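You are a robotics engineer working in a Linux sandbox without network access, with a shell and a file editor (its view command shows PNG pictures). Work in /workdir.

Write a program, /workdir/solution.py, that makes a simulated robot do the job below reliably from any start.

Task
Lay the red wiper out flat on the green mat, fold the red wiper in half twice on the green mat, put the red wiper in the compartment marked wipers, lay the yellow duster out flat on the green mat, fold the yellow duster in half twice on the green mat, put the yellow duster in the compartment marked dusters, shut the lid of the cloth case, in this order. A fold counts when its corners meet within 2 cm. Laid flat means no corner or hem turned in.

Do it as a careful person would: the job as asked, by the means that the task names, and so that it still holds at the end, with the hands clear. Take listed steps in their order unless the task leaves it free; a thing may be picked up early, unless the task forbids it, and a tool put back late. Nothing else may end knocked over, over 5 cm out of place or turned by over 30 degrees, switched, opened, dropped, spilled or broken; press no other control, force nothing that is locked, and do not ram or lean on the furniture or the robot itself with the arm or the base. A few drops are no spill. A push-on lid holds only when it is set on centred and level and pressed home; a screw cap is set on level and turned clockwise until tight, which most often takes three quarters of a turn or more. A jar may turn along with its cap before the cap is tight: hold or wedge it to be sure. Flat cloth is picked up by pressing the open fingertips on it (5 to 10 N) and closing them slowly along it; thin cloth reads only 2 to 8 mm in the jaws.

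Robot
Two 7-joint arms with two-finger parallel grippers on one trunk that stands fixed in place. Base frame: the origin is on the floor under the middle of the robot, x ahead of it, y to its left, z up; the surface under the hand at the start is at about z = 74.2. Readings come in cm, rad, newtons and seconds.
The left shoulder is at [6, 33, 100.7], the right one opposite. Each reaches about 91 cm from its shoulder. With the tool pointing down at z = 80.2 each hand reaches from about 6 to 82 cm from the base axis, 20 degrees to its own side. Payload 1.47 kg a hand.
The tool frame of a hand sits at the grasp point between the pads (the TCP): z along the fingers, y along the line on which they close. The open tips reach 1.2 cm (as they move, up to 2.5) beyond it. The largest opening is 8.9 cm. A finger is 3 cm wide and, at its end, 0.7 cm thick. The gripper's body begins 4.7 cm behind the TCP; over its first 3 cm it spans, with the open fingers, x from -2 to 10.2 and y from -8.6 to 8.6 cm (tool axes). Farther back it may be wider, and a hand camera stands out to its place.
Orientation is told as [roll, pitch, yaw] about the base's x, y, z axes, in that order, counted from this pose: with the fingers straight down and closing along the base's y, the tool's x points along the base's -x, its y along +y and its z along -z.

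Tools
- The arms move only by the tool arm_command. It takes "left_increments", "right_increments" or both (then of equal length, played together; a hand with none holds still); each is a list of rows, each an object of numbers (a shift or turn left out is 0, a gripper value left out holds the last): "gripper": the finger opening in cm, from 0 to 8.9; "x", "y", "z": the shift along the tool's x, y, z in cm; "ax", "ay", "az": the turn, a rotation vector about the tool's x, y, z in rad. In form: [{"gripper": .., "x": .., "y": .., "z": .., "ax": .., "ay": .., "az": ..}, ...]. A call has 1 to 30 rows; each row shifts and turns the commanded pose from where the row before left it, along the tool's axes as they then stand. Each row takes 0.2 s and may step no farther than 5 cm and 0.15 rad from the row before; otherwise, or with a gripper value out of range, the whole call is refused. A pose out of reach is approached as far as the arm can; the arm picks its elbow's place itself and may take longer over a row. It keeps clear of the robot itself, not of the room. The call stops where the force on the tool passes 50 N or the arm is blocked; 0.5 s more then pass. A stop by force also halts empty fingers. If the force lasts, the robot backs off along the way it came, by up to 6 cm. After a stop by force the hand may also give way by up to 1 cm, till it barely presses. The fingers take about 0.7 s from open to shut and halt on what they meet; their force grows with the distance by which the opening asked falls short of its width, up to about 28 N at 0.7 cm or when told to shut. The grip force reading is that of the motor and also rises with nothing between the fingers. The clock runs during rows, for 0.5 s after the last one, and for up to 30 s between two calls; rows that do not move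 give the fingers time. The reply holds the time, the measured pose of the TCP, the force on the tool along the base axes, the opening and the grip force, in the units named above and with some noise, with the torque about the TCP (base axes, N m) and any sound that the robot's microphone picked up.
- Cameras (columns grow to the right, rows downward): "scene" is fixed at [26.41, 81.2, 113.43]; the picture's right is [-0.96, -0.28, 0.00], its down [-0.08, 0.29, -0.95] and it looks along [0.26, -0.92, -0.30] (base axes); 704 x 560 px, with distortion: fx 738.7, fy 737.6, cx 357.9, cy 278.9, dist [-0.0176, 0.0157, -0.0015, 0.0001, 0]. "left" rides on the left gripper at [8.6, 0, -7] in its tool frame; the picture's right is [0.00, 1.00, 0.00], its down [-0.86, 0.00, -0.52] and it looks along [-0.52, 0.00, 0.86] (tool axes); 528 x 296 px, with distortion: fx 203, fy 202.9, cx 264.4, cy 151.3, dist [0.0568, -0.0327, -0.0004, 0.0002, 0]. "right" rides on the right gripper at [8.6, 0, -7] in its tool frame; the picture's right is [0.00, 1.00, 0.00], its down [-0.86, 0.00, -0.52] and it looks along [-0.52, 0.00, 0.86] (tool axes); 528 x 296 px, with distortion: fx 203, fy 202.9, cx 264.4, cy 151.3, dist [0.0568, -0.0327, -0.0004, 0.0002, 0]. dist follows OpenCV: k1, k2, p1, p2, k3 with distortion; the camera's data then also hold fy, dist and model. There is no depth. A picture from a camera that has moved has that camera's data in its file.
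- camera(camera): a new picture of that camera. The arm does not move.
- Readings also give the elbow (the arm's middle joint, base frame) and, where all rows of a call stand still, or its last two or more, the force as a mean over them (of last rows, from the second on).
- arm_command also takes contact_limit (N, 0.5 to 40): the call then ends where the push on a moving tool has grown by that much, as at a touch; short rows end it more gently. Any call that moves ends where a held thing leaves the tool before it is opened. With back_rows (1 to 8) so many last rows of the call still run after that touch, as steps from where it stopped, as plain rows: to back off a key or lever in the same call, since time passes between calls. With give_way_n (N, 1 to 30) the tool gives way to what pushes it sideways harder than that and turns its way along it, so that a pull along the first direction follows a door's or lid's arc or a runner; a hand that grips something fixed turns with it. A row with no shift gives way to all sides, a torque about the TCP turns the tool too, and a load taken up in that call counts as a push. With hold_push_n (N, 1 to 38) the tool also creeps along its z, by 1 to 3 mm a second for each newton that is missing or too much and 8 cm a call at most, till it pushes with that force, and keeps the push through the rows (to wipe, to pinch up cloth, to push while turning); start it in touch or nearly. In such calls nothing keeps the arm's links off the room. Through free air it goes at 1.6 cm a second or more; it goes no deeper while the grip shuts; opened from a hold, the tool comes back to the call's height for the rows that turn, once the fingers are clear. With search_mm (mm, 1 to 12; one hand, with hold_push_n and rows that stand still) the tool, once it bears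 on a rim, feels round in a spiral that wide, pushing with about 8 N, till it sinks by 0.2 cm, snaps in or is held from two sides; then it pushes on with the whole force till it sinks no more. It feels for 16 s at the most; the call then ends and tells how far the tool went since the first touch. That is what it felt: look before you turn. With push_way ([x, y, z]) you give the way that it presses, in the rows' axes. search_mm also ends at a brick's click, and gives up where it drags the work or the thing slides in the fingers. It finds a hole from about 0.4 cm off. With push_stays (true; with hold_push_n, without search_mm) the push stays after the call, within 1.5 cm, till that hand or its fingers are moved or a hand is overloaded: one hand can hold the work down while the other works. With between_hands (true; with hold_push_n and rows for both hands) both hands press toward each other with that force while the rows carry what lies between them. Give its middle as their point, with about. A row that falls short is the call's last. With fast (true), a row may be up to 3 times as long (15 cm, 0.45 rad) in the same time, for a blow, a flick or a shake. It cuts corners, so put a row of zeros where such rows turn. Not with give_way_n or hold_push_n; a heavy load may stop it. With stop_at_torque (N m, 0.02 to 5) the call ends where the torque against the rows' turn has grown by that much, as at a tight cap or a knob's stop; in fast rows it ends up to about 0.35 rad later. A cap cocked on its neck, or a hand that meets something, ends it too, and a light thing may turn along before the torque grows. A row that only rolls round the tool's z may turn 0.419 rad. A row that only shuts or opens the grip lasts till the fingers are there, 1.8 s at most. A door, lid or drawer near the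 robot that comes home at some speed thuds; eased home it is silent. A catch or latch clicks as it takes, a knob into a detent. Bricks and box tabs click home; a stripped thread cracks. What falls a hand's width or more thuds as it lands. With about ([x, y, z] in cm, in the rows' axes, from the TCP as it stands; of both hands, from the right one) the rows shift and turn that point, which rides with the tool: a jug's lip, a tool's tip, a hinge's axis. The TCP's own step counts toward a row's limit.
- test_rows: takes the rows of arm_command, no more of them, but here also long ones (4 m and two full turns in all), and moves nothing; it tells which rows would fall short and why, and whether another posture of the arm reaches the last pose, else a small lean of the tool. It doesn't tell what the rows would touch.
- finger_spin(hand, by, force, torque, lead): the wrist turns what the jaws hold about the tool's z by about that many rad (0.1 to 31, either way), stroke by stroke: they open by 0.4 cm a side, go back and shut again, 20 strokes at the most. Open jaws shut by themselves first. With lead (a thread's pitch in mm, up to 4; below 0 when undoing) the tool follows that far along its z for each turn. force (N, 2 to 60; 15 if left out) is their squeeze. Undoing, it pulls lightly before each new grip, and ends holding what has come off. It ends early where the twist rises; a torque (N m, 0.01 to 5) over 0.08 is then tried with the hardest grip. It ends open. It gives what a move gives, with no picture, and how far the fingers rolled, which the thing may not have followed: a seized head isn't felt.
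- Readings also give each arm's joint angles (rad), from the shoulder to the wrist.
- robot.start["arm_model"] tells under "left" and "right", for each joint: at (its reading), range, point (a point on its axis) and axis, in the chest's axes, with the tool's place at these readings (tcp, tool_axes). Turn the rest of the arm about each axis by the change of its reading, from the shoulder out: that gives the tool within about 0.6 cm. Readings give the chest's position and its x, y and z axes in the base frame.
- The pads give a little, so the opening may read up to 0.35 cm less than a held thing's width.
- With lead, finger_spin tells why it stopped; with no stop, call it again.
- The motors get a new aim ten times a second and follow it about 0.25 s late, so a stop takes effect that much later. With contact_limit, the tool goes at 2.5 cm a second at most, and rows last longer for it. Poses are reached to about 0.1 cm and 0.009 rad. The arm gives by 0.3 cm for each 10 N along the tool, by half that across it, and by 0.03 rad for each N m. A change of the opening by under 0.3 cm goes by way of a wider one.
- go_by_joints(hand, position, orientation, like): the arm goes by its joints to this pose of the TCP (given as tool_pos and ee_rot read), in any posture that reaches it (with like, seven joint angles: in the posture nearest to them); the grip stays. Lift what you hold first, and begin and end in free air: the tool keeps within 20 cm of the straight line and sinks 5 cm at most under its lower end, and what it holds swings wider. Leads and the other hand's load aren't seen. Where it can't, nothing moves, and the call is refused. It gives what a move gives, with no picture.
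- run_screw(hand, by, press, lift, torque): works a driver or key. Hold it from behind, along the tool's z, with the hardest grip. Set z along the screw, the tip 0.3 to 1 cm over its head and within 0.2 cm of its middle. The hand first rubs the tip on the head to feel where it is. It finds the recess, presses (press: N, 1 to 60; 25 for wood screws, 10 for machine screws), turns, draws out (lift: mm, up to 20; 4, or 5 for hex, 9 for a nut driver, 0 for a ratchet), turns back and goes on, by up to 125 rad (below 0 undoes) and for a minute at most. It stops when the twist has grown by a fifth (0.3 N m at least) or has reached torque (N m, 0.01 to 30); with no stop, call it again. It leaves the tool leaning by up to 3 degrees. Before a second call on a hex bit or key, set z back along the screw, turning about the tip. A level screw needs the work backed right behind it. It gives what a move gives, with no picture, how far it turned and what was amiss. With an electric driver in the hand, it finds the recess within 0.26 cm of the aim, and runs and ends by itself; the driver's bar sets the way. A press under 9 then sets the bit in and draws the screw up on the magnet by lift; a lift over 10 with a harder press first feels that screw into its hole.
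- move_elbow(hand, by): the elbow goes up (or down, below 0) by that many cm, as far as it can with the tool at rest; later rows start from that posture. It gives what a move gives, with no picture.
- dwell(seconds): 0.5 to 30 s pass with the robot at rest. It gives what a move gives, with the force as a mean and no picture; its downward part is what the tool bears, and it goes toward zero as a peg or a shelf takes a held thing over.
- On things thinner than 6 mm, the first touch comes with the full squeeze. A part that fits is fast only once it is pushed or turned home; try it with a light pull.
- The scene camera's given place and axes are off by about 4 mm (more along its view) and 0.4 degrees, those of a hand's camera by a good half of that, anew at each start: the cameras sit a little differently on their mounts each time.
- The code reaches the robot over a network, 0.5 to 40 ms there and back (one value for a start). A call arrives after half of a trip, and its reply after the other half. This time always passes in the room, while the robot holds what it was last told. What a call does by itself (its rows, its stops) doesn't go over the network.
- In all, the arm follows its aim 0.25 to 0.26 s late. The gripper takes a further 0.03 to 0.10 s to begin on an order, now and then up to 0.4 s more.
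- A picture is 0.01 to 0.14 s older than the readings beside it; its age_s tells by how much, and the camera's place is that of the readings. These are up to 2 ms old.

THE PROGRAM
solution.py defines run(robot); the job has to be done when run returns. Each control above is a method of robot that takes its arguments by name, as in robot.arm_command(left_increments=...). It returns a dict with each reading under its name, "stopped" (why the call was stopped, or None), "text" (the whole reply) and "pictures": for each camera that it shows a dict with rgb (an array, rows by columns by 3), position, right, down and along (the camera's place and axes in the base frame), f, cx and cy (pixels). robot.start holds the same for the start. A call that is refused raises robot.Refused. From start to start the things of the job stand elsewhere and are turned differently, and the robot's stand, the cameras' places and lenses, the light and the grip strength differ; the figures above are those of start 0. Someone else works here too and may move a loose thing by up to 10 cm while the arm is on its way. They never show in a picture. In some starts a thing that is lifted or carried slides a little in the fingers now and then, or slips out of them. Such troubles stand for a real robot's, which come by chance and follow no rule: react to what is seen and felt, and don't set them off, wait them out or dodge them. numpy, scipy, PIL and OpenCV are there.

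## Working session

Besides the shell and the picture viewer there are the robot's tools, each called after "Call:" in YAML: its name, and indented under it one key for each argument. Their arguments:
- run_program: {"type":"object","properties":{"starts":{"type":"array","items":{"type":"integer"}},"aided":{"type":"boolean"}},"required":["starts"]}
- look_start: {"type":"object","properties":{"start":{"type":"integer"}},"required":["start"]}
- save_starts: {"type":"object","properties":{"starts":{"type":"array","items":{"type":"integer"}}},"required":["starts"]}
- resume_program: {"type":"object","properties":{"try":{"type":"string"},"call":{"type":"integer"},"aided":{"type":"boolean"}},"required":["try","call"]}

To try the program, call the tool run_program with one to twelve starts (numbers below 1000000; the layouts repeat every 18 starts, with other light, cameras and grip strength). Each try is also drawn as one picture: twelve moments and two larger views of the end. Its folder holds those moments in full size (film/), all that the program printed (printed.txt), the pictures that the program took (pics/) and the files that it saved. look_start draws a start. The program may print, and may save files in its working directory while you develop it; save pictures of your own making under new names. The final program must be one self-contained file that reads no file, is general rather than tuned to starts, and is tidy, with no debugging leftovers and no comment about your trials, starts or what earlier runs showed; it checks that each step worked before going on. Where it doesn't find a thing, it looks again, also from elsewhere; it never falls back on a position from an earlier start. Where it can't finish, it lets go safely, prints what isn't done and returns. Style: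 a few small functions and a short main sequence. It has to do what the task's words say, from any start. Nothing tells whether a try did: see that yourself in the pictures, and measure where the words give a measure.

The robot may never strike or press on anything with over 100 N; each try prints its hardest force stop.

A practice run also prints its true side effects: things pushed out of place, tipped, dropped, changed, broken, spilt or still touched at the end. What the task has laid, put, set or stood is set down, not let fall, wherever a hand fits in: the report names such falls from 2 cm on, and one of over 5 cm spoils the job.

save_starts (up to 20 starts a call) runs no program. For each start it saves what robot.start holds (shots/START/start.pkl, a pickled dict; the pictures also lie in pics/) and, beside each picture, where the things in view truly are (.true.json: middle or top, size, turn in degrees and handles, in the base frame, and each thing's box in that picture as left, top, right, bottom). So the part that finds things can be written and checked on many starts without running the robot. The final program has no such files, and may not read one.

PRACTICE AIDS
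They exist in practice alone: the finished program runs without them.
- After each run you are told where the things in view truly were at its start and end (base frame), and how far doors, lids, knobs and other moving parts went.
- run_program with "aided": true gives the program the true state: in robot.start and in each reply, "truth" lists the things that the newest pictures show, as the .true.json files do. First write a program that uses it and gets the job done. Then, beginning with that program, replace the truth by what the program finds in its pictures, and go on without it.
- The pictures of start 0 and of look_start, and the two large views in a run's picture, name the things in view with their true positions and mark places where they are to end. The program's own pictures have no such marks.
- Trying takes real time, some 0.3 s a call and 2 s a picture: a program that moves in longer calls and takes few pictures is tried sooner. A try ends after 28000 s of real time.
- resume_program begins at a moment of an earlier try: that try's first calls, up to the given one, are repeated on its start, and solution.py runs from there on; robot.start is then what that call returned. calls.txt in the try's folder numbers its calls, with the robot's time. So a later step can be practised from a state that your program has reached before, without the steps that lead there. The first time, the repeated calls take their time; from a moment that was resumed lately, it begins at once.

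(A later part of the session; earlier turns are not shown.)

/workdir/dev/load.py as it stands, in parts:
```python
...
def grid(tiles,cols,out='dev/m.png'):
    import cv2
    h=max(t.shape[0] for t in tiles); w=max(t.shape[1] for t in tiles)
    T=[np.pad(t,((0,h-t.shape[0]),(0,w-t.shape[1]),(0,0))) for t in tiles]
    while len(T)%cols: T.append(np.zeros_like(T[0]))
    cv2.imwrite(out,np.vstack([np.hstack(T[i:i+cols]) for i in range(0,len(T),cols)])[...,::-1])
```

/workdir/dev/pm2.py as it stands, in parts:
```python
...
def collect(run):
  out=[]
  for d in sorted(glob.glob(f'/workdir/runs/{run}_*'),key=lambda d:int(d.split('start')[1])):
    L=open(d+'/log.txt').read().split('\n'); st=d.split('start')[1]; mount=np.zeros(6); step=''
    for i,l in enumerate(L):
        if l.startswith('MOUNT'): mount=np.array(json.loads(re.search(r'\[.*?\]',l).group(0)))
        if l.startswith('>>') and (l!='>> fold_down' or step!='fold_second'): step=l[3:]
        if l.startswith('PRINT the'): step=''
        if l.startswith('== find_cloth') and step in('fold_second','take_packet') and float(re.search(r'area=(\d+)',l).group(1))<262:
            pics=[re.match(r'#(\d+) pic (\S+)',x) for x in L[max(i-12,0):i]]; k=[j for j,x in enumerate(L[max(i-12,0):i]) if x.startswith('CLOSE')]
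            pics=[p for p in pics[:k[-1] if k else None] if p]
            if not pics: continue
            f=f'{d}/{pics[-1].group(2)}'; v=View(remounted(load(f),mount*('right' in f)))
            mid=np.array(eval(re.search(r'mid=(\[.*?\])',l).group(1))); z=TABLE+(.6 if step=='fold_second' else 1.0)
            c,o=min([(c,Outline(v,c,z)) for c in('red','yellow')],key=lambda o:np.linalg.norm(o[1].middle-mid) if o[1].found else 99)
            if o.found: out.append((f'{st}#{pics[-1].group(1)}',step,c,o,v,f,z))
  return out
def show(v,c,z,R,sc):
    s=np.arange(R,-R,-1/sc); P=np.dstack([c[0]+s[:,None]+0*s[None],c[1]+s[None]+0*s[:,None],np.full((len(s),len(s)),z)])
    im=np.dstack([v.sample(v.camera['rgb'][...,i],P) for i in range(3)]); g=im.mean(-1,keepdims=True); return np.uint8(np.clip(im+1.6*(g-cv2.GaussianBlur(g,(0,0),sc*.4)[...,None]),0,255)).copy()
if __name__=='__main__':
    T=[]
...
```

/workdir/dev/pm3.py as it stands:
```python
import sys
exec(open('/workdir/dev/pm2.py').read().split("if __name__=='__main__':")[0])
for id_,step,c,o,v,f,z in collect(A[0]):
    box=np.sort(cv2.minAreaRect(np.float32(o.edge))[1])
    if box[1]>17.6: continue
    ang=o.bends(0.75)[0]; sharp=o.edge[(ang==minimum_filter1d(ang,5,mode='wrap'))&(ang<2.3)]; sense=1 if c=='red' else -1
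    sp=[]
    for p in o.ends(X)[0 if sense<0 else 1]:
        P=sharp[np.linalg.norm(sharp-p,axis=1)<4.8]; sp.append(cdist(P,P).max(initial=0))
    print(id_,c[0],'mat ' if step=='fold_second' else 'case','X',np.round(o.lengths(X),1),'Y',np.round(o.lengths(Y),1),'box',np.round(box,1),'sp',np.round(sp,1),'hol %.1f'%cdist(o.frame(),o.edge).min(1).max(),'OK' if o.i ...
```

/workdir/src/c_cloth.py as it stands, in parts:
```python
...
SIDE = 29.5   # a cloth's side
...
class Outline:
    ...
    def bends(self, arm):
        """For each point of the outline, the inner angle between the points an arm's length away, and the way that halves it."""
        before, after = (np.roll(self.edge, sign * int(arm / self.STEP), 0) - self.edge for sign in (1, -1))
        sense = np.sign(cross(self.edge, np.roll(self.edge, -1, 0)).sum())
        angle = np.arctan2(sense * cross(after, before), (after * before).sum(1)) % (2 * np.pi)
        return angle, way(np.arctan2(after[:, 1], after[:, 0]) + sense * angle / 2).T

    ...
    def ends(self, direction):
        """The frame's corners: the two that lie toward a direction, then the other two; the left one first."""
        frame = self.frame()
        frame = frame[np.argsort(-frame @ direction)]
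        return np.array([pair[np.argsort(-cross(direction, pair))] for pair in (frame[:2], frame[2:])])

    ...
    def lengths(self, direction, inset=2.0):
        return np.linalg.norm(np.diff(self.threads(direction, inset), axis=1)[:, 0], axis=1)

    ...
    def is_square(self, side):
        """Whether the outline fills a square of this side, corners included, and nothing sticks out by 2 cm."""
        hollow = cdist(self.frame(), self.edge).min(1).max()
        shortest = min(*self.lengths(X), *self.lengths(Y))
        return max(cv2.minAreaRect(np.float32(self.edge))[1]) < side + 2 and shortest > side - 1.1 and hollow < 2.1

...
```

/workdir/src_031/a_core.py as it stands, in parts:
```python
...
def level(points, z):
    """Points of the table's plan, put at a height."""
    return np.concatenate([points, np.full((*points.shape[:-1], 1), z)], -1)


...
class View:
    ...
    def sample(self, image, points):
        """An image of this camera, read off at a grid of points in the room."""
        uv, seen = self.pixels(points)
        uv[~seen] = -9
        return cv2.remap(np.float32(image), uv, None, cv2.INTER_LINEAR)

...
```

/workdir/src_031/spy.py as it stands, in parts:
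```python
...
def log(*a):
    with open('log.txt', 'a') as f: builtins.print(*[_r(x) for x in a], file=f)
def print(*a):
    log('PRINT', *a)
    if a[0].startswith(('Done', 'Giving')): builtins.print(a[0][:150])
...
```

View /workdir/dev/m.png

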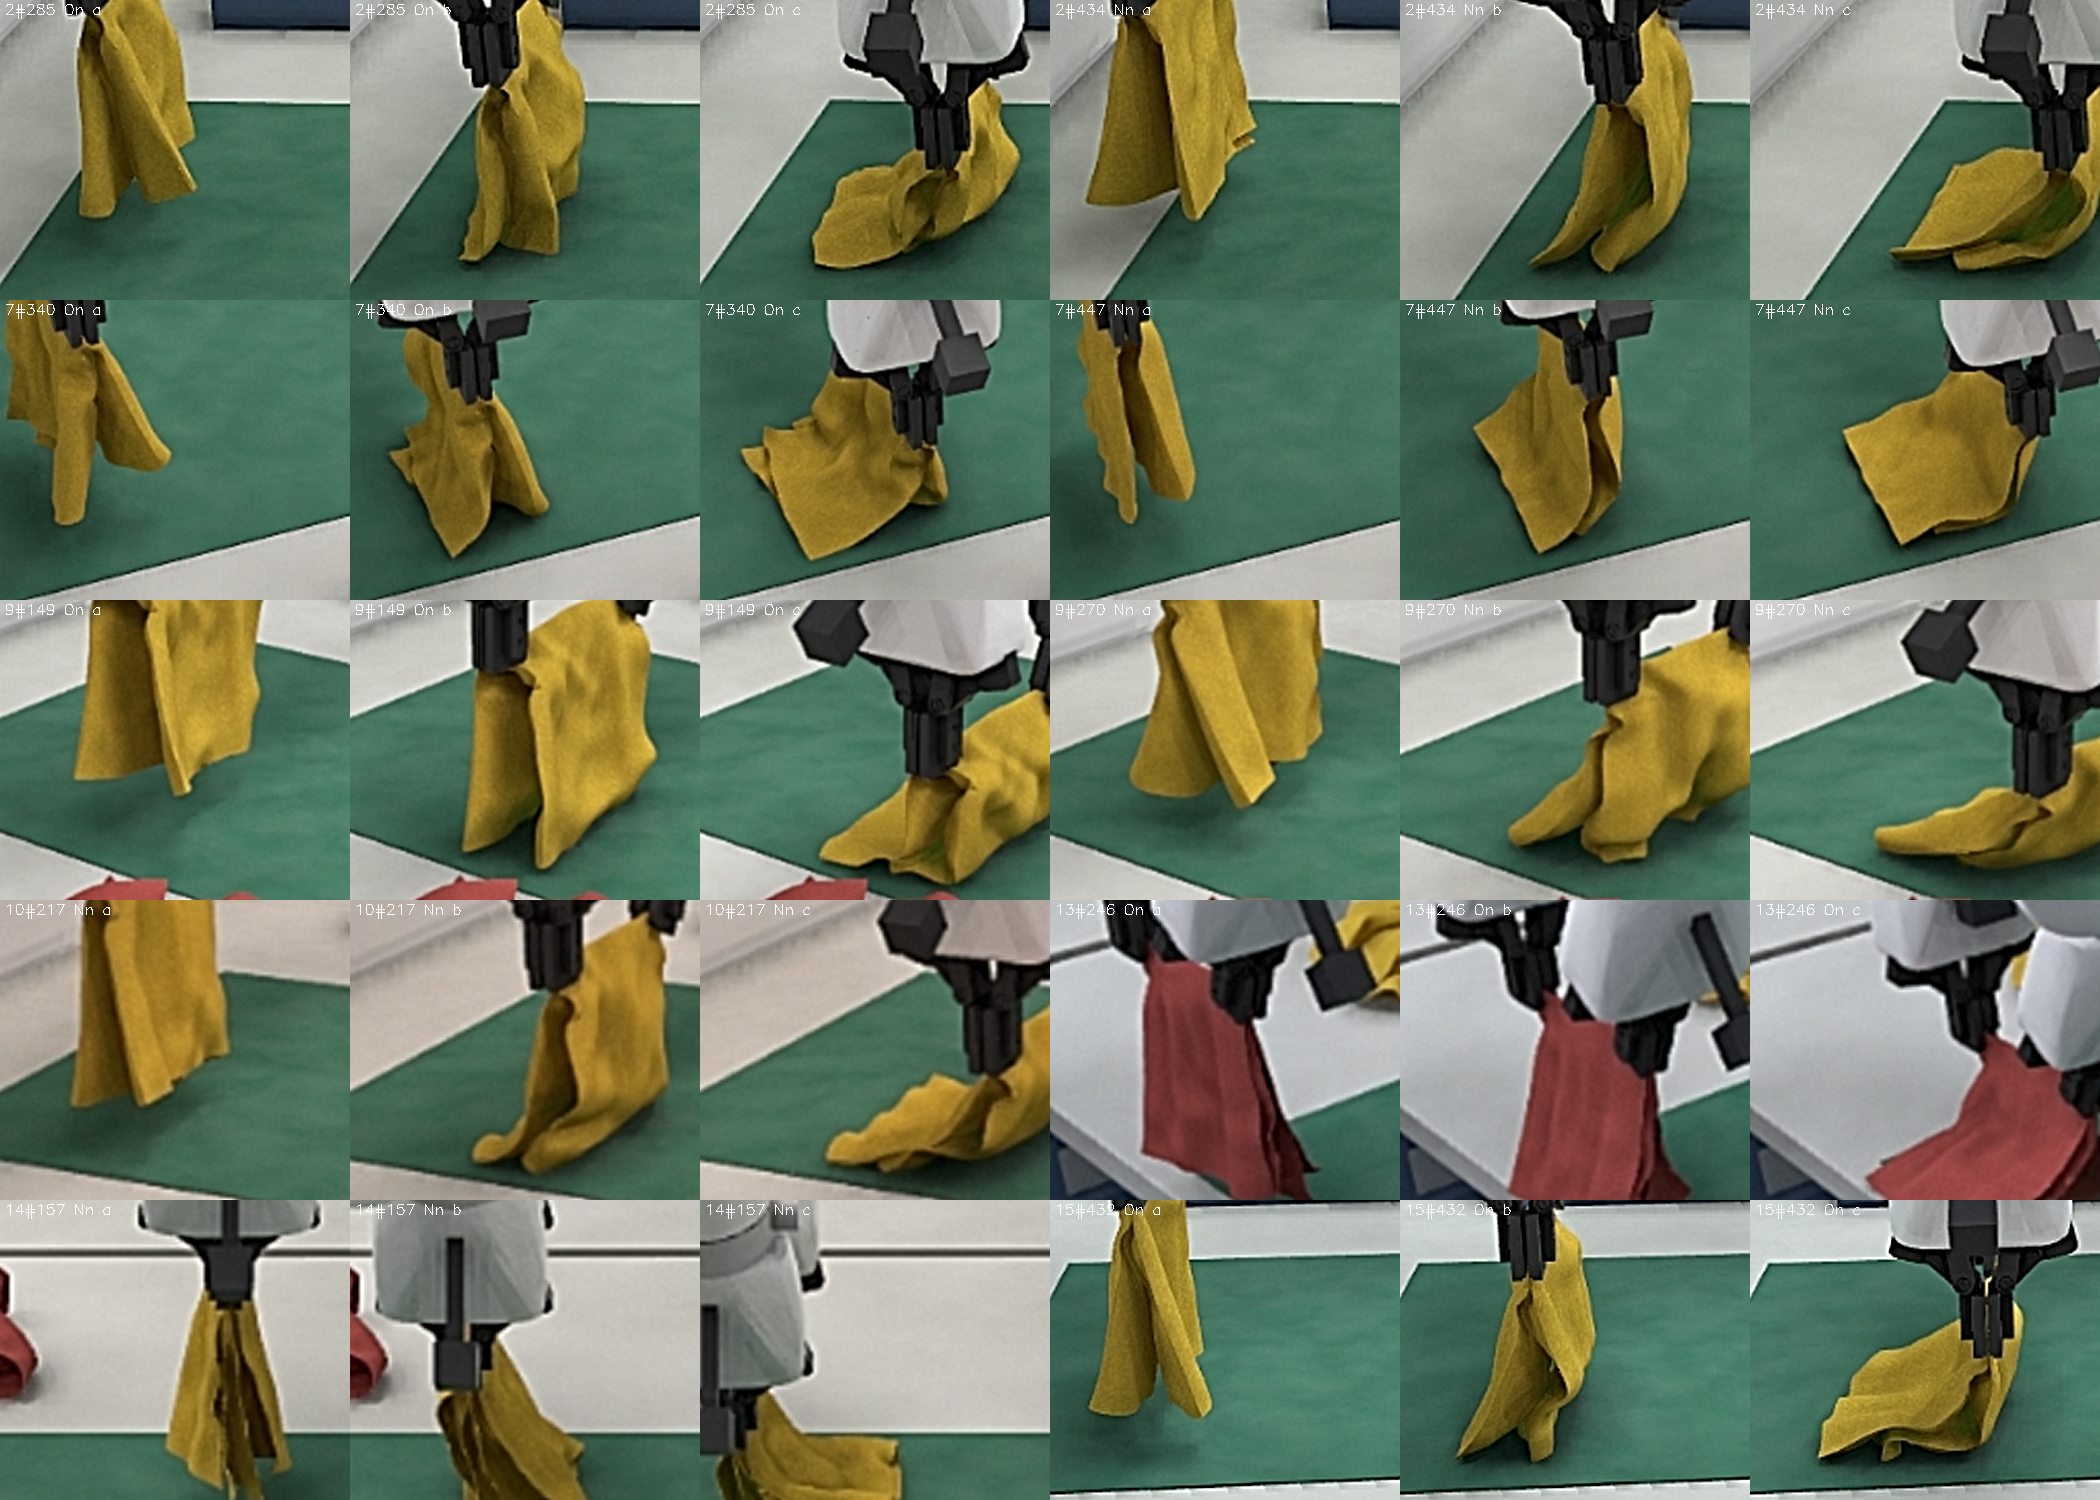

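```bash
cd /workdir; python3 dev/cy.py 032 P; cp dev/m.png dev/m1.png; python3 dev/sc.py 032 xy; python3 dev/pm3.py 032
```

```text
0#458 r mat  X [15.6 15.3] Y [15.1 15.1] box [15.3 16.1] sp [0. 0.] hol 0.9 OK
0#609 r mat  X [15.1 16.5] Y [14.3 15.5] box [16.  17.5] sp [0.  3.3] hol 2.5 
1#265 y mat  X [14.2 15.3] Y [14.9 16.8] box [15.7 16.9] sp [0. 0.] hol 1.3 
1#485 y mat  X [14.9 15.9] Y [14.4 15.8] box [15.8 15.9] sp [1.5 0. ] hol 1.2 OK
1#524 y case X [14.5 15. ] Y [13.8 13.4] box [15.8 16.7] sp [2. 0.] hol 3.5 
2#338 y mat  X [15.9 15.3] Y [15.  14.3] box [15.2 16. ] sp [0. 0.] hol 1.0 OK
2#482 y mat  X [15.5 15.6] Y [14.7 15.7] box [15.8 15.9] sp [0. 0.] hol 1.1 OK
2#521 y case X [14.8 15.4] Y [15.1 15.1] box [15.3 16. ] sp [0. 0.] hol 1.3 OK
3#152 r mat  X [13.7 13.7] Y [15.2 15. ] box [16.7 17.6] sp [0.  3.4] hol 3.9 
4#202 y mat  X [15.5 16.8] Y [15.1 15.5] box [15.6 17. ] sp [0. 0.] hol 1.7 
7#386 y mat  X [15.2 16.1] Y [14.9 14.3] box [15.5 16.1] sp [0.  3.6] hol 1.6 OK
7#501 y mat  X [14.7 15. ] Y [14.9 14.7] box [15.1 15.1] sp [0. 0.] hol 0.9 OK
7#540 y case X [14.2 15. ] Y [14.9 15. ] box [15.5 15.5] sp [0. 0.] hol 1.1 OK
9#196 y mat  X [15.1 15.1] Y [14.8 14.9] box [15.3 15.5] sp [0. 0.] hol 1.0 OK
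9#322 y mat  X [15.5 15.3] Y [14.5 15.2] box [15.3 15.6] sp [0. 0.] hol 0.4 OK
9#364 y case X [14.8 15.8] Y [15.3 14.8] box [15.5 15.9] sp [0. 0.] hol 1.2 OK
10#263 y mat  X [15.5 15.3] Y [14.8 15.3] box [15.5 15.5] sp [0. 0.] hol 0.5 OK
10#303 y case X [15.1 15.1] Y [15.  14.8] box [15.2 15.6] sp [0. 0.] hol 0.7 OK
13#301 r mat  X [15.3 16.3] Y [15.5 15. ] box [15.9 16.3] sp [3.6 0. ] hol 1.8 OK
13#507 r mat  X [14.6 15.1] Y [15.6 14.8] box [15.1 15.7] sp [0. 0.] hol 1.5 OK
14#203 y mat  X [15.1 15.5] Y [14.8 15.2] box [15.2 15.6] sp [0. 0.] hol 0.8 OK
14#256 y case X [15.1 15.3] Y [14.9 14.8] box [15.2 15.7] sp [0. 0.] hol 1.3 OK
14#432 y mat  X [15.1 15.2] Y [15.  15.7] box [16.2 16.4] sp [2.7 3.2] hol 1.9 OK
14#619 y mat  X [15. 15.] Y [15.2 15.4] box [15.2 15.7] sp [0. 0.] hol 1.4 OK
14#658 y case X [14.2 14.8] Y [14.8 15.2] box [15.1 16. ] sp [0. 0.] hol 1.5 OK
15#490 y mat  X [15.7 14.7] Y [15. 15.] box [15.1 15.8] sp [0. 0.] hol 0.8 OK
```

View /workdir/dev/m1.png

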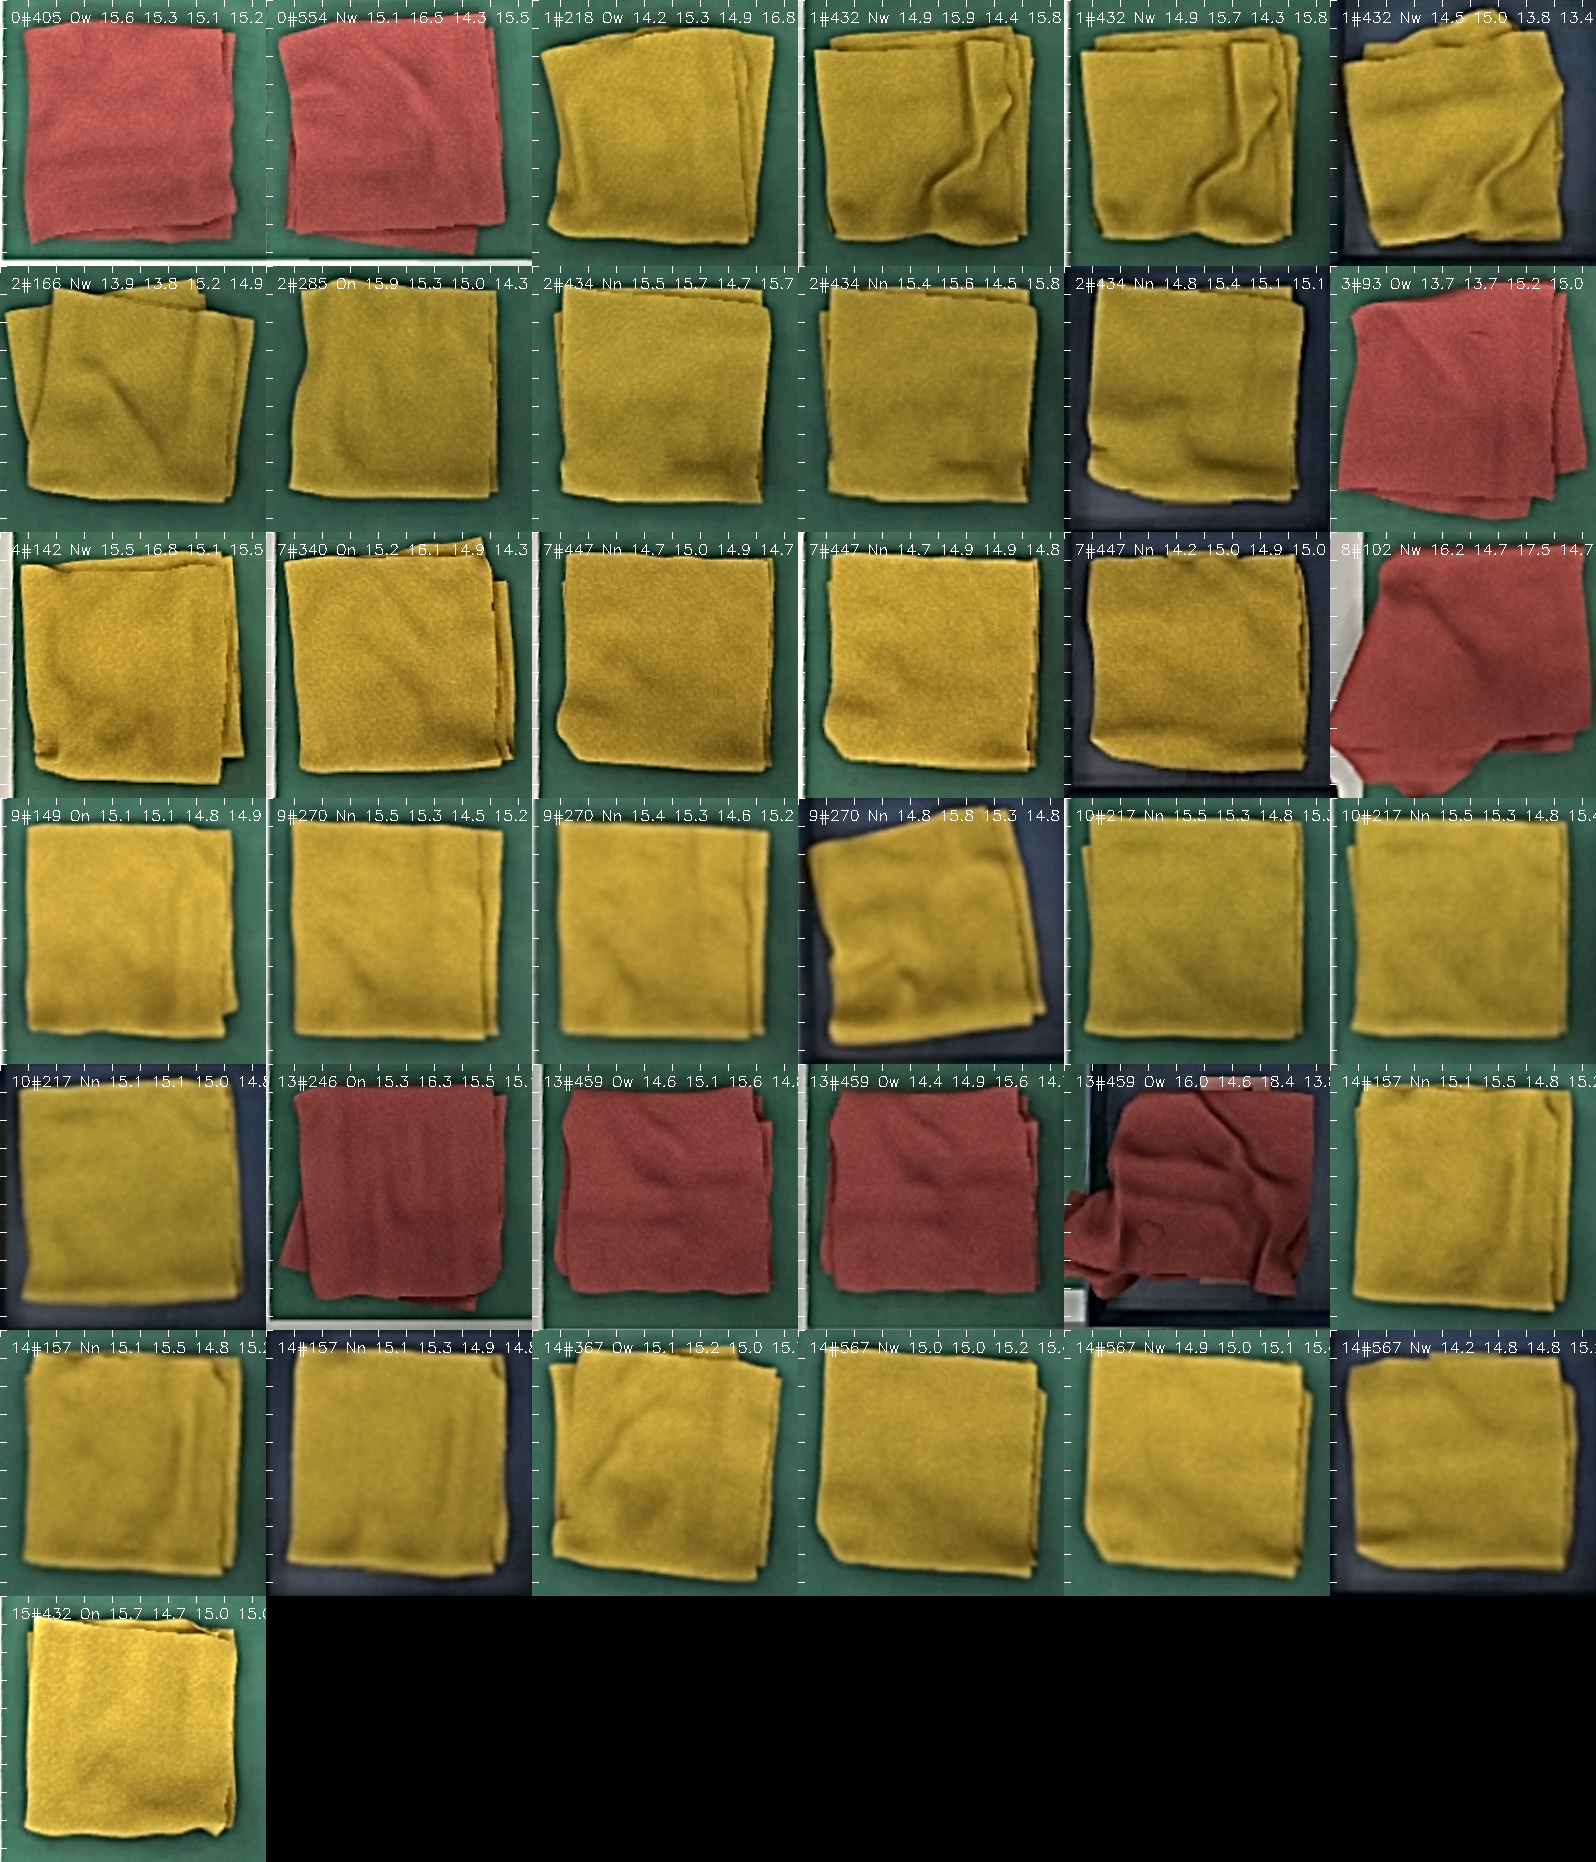

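View /workdir/dev/m.png

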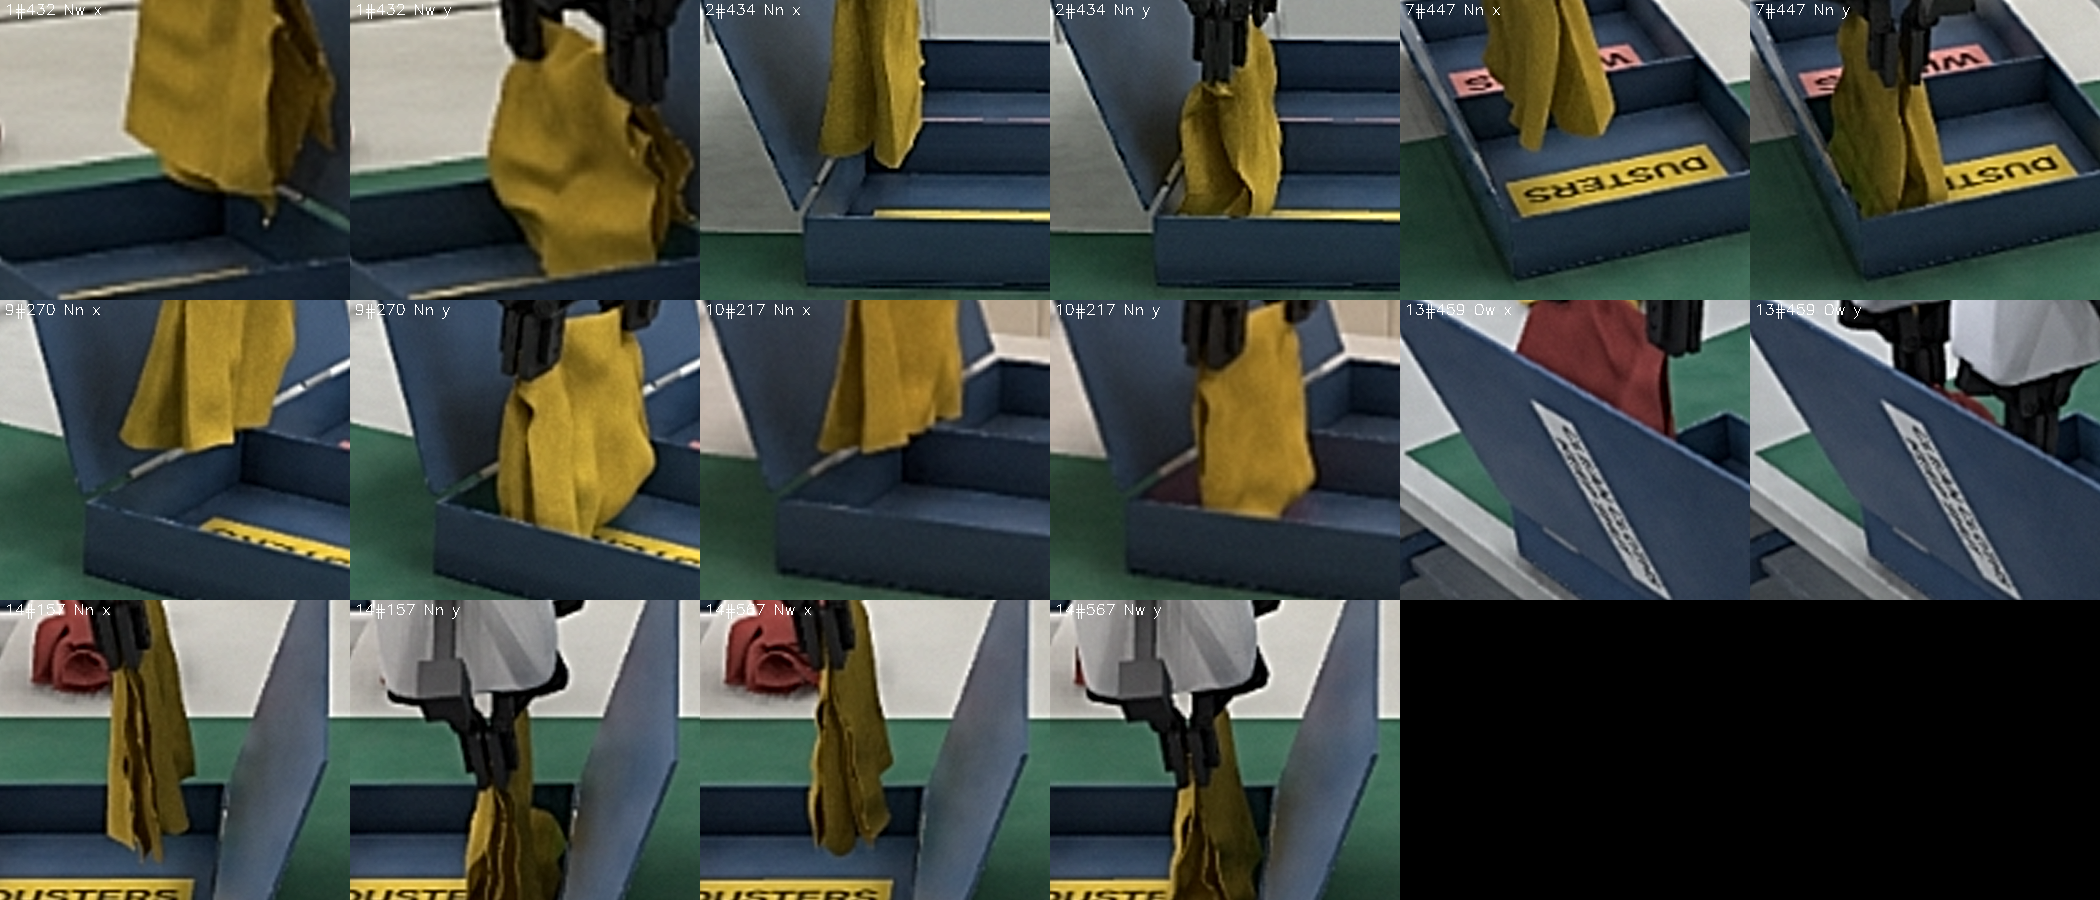

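```bash
cd /workdir; cat > dev/pm4.py <<'E'
import sys
exec(open('/workdir/dev/pm2.py').read().split("if __name__=='__main__':")[0])
T=[]; arm,thr=float(A[2]),float(A[3])
for id_,step,c,o,v,f,z in sum([collect(r) for r in A[0].split(',')],[]):
    if (step=='fold_second')!=(A[1]=='mat') or not o.is_square(SIDE/2): continue
    ang=o.bends(arm)[0]; sharp=o.edge[(ang==minimum_filter1d(ang,5,mode='wrap'))&(ang<thr)]; sense=1 if c=='red' else -1
    sp=[]; im=show(v,o.middle,z,9.5,12)
    for p in o.ends(-sense*X)[0][::-sense]:
        P=sharp[np.linalg.norm(sharp-p,axis=1)<4.5]; sp.append(cdist(P,P).max(initial=0))
        for q in P: cv2.circle(im,tuple(int(x) for x in ((9.5-(q-o.middle))*12)[::-1]),3,(255,255,255))
    L=max(*o.lengths(X),*o.lengths(Y))
    cv2.putText(im,f'{id_} {L:.1f} {sp[0]:.1f} {sp[1]:.1f}',(30,120),0,.42,(0,0,0) if L<16 and max(sp)<2 else (0,0,255),1 if L<16 and max(sp)<2 else 2); T.append(im)
grid(T,8,'/workdir/dev/m.png')
E
python3 dev/pm4.py 031,032 mat 0.5 2.5
```

```text
(no output)
```

View /workdir/dev/m.png

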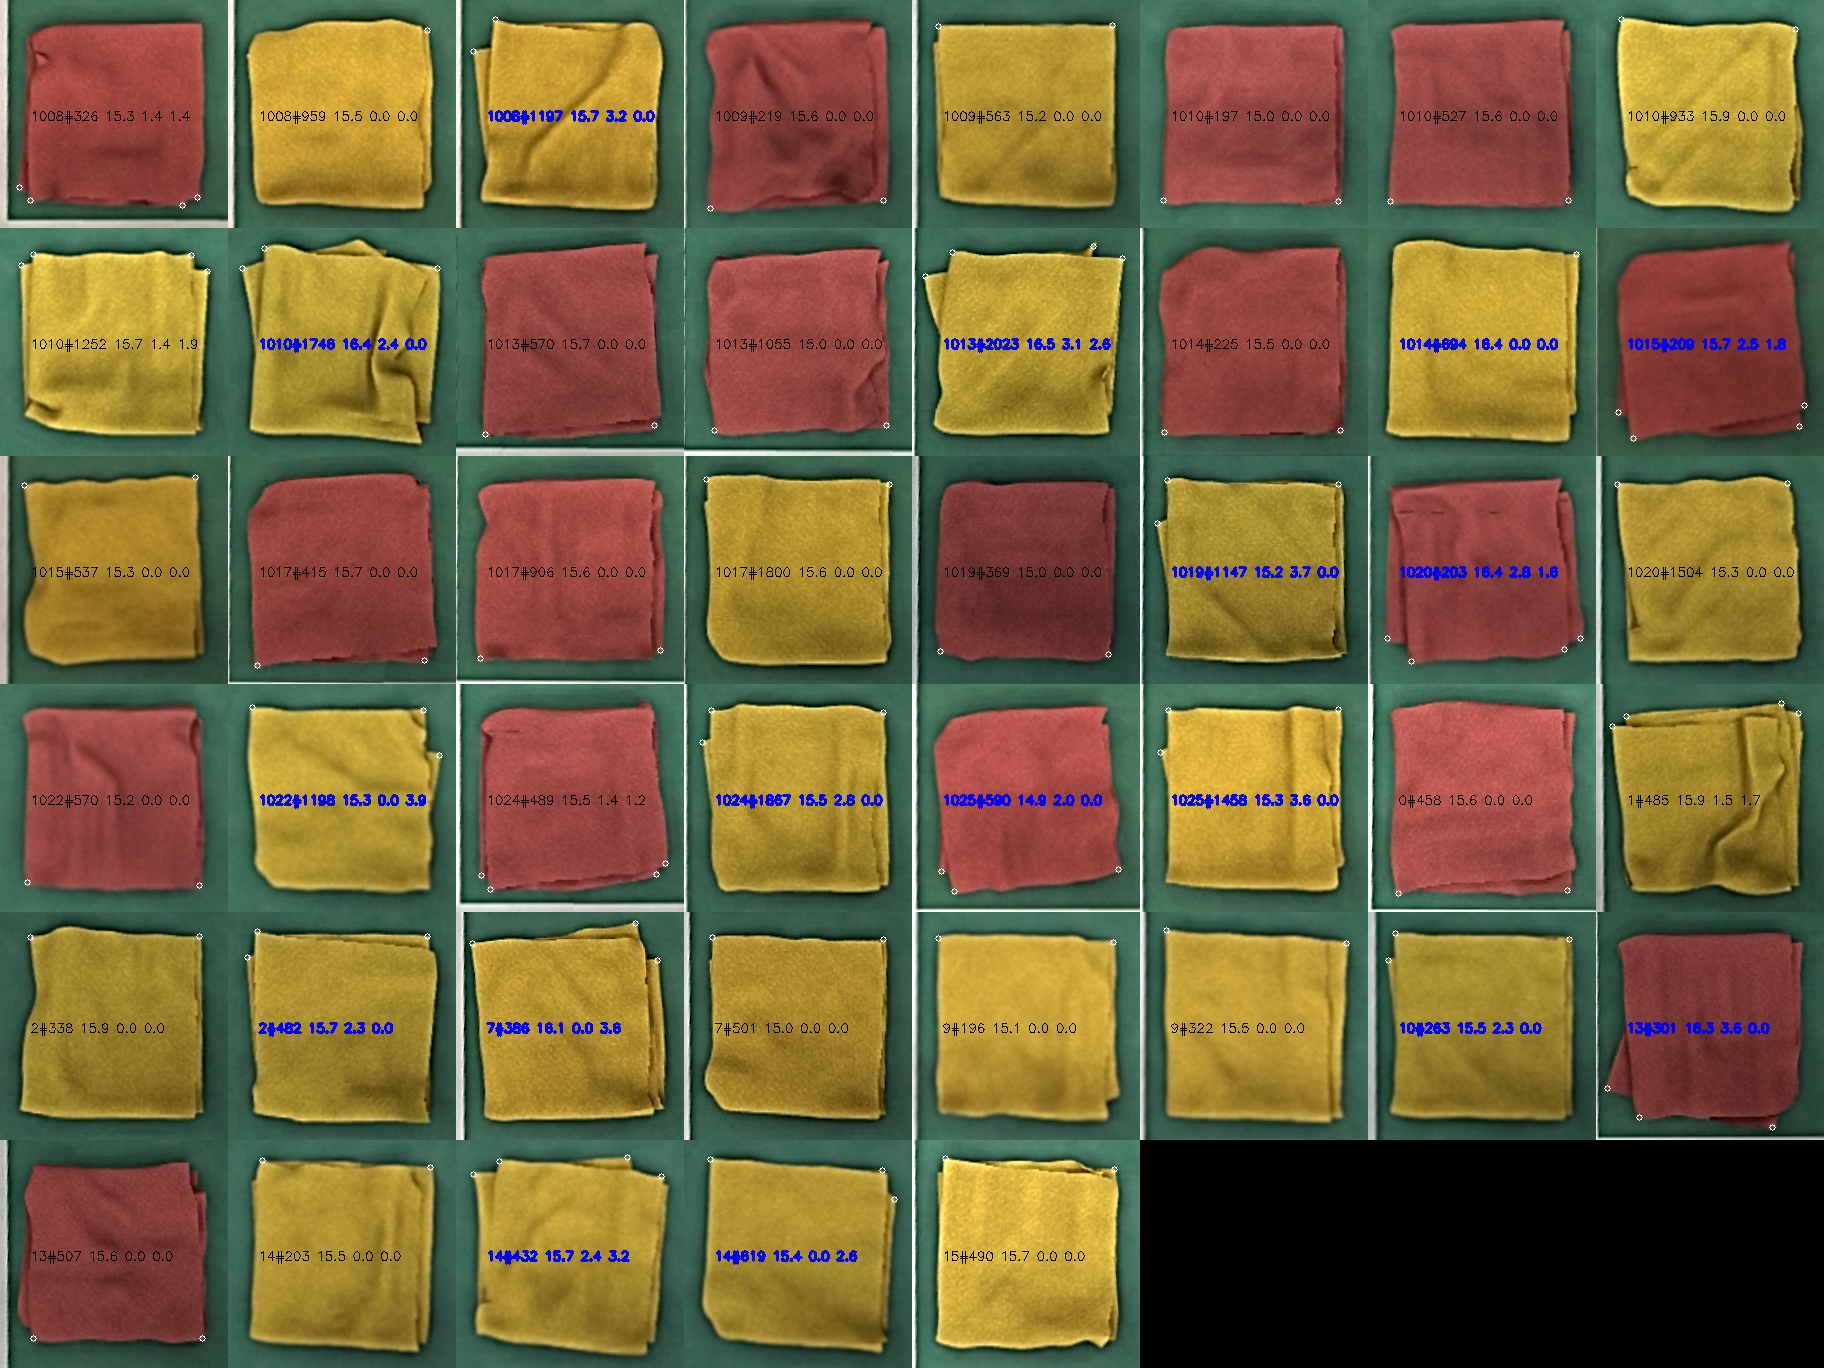

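```bash
cd /workdir; sed -i 's/    for p in o.ends(-sense\*X)\[0\]\[::-sense\]:/    for side in (1,-1):/; s/P=sharp\[np.linalg.norm(sharp-p,axis=1)<4.5\]/P=sharp[((sharp-o.middle)*[-sense,side]>[2,4.3]).all(1)]/' dev/pm4.py; python3 dev/pm4.py 031,032 case 0.5 2.5
```

```text
(no output)
```

View /workdir/dev/m.png

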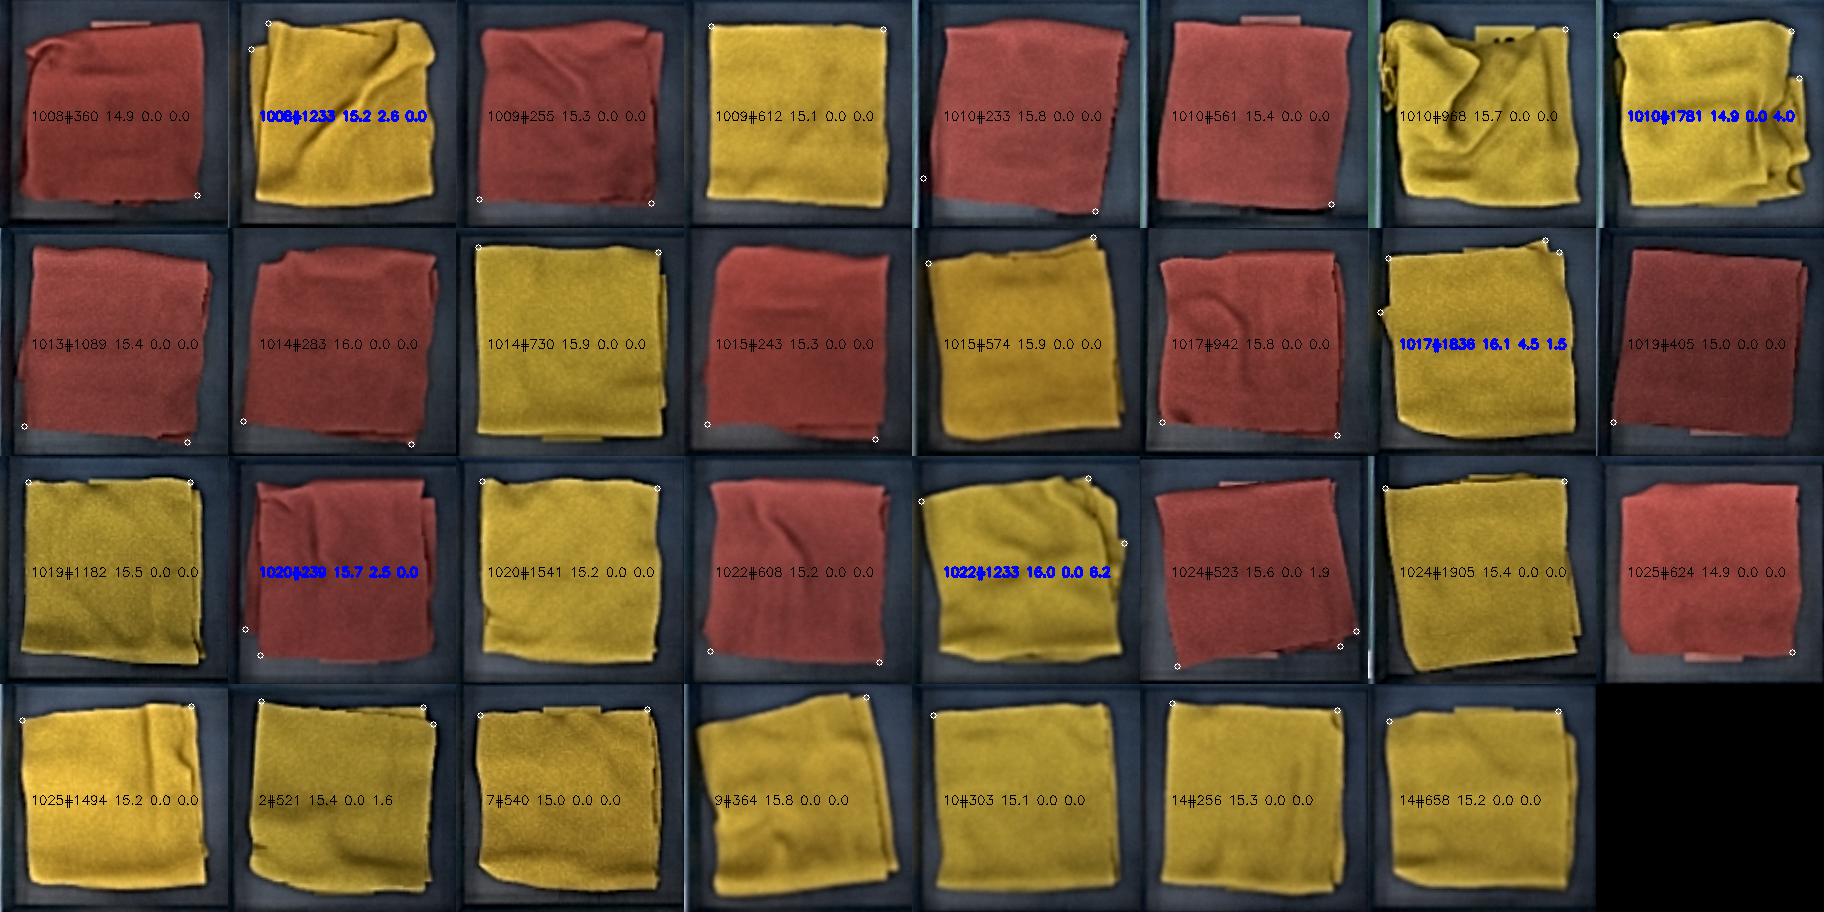

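```bash
cd /workdir; cat > dev/pm5.py <<'E'
import sys
exec(open('/workdir/dev/pm2.py').read().split("if __name__=='__main__':")[0])
R=[]
for id_,step,c,o,v,f,z in sum([collect(r) for r in A[0].split(',')],[]):
    if not o.is_square(SIDE/2): continue
    g=np.arange(-5.3,5.3,.15); P=level(o.middle+np.stack(np.meshgrid(g,g),-1),z)
    im=np.log(v.sample(v.rgb[...,0],P)); dip=gaussian_filter(im,6)-gaussian_filter(im,1.5)
    R.append((np.percentile(dip,99.5),id_,step,show(v,o.middle,z,9.5,10)))
R.sort(key=lambda r:-r[0]); T=[]
for m,i,s,im in R[:24]: cv2.putText(im,f'{i} {m:.2f}',(3,12),0,.45,(255,255,255)); T.append(im)
print([round(float(r[0]),2) for r in R]); grid(T,8,'/workdir/dev/m.png')
E
python3 dev/pm5.py 031,032
```

```text
[0.26, 0.2, 0.19, 0.14, 0.14, 0.14, 0.13, 0.11, 0.11, 0.11, 0.1, 0.1, 0.1, 0.09, 0.09, 0.09, 0.09, 0.09, 0.09, 0.09, 0.08, 0.08, 0.08, 0.08, 0.07, 0.07, 0.07, 0.07, 0.07, 0.07, 0.07, 0.07, 0.07, 0.06, 0.06, 0.06, 0.06, 0.06, 0.06, 0.06, 0.06, 0.06, 0.06, 0.06, 0.06, 0.06, 0.06, 0.06, 0.06, 0.06, 0.05, 0.05, 0.05, 0.05, 0.05, 0.05, 0.05, 0.05, 0.05, 0.05, 0.05, 0.05, 0.05, 0.05, 0.04, 0.04, 0.04, 0.04, 0.04, 0.04, 0.04, 0.04, 0.04, 0.04, 0.03, 0.03]
```

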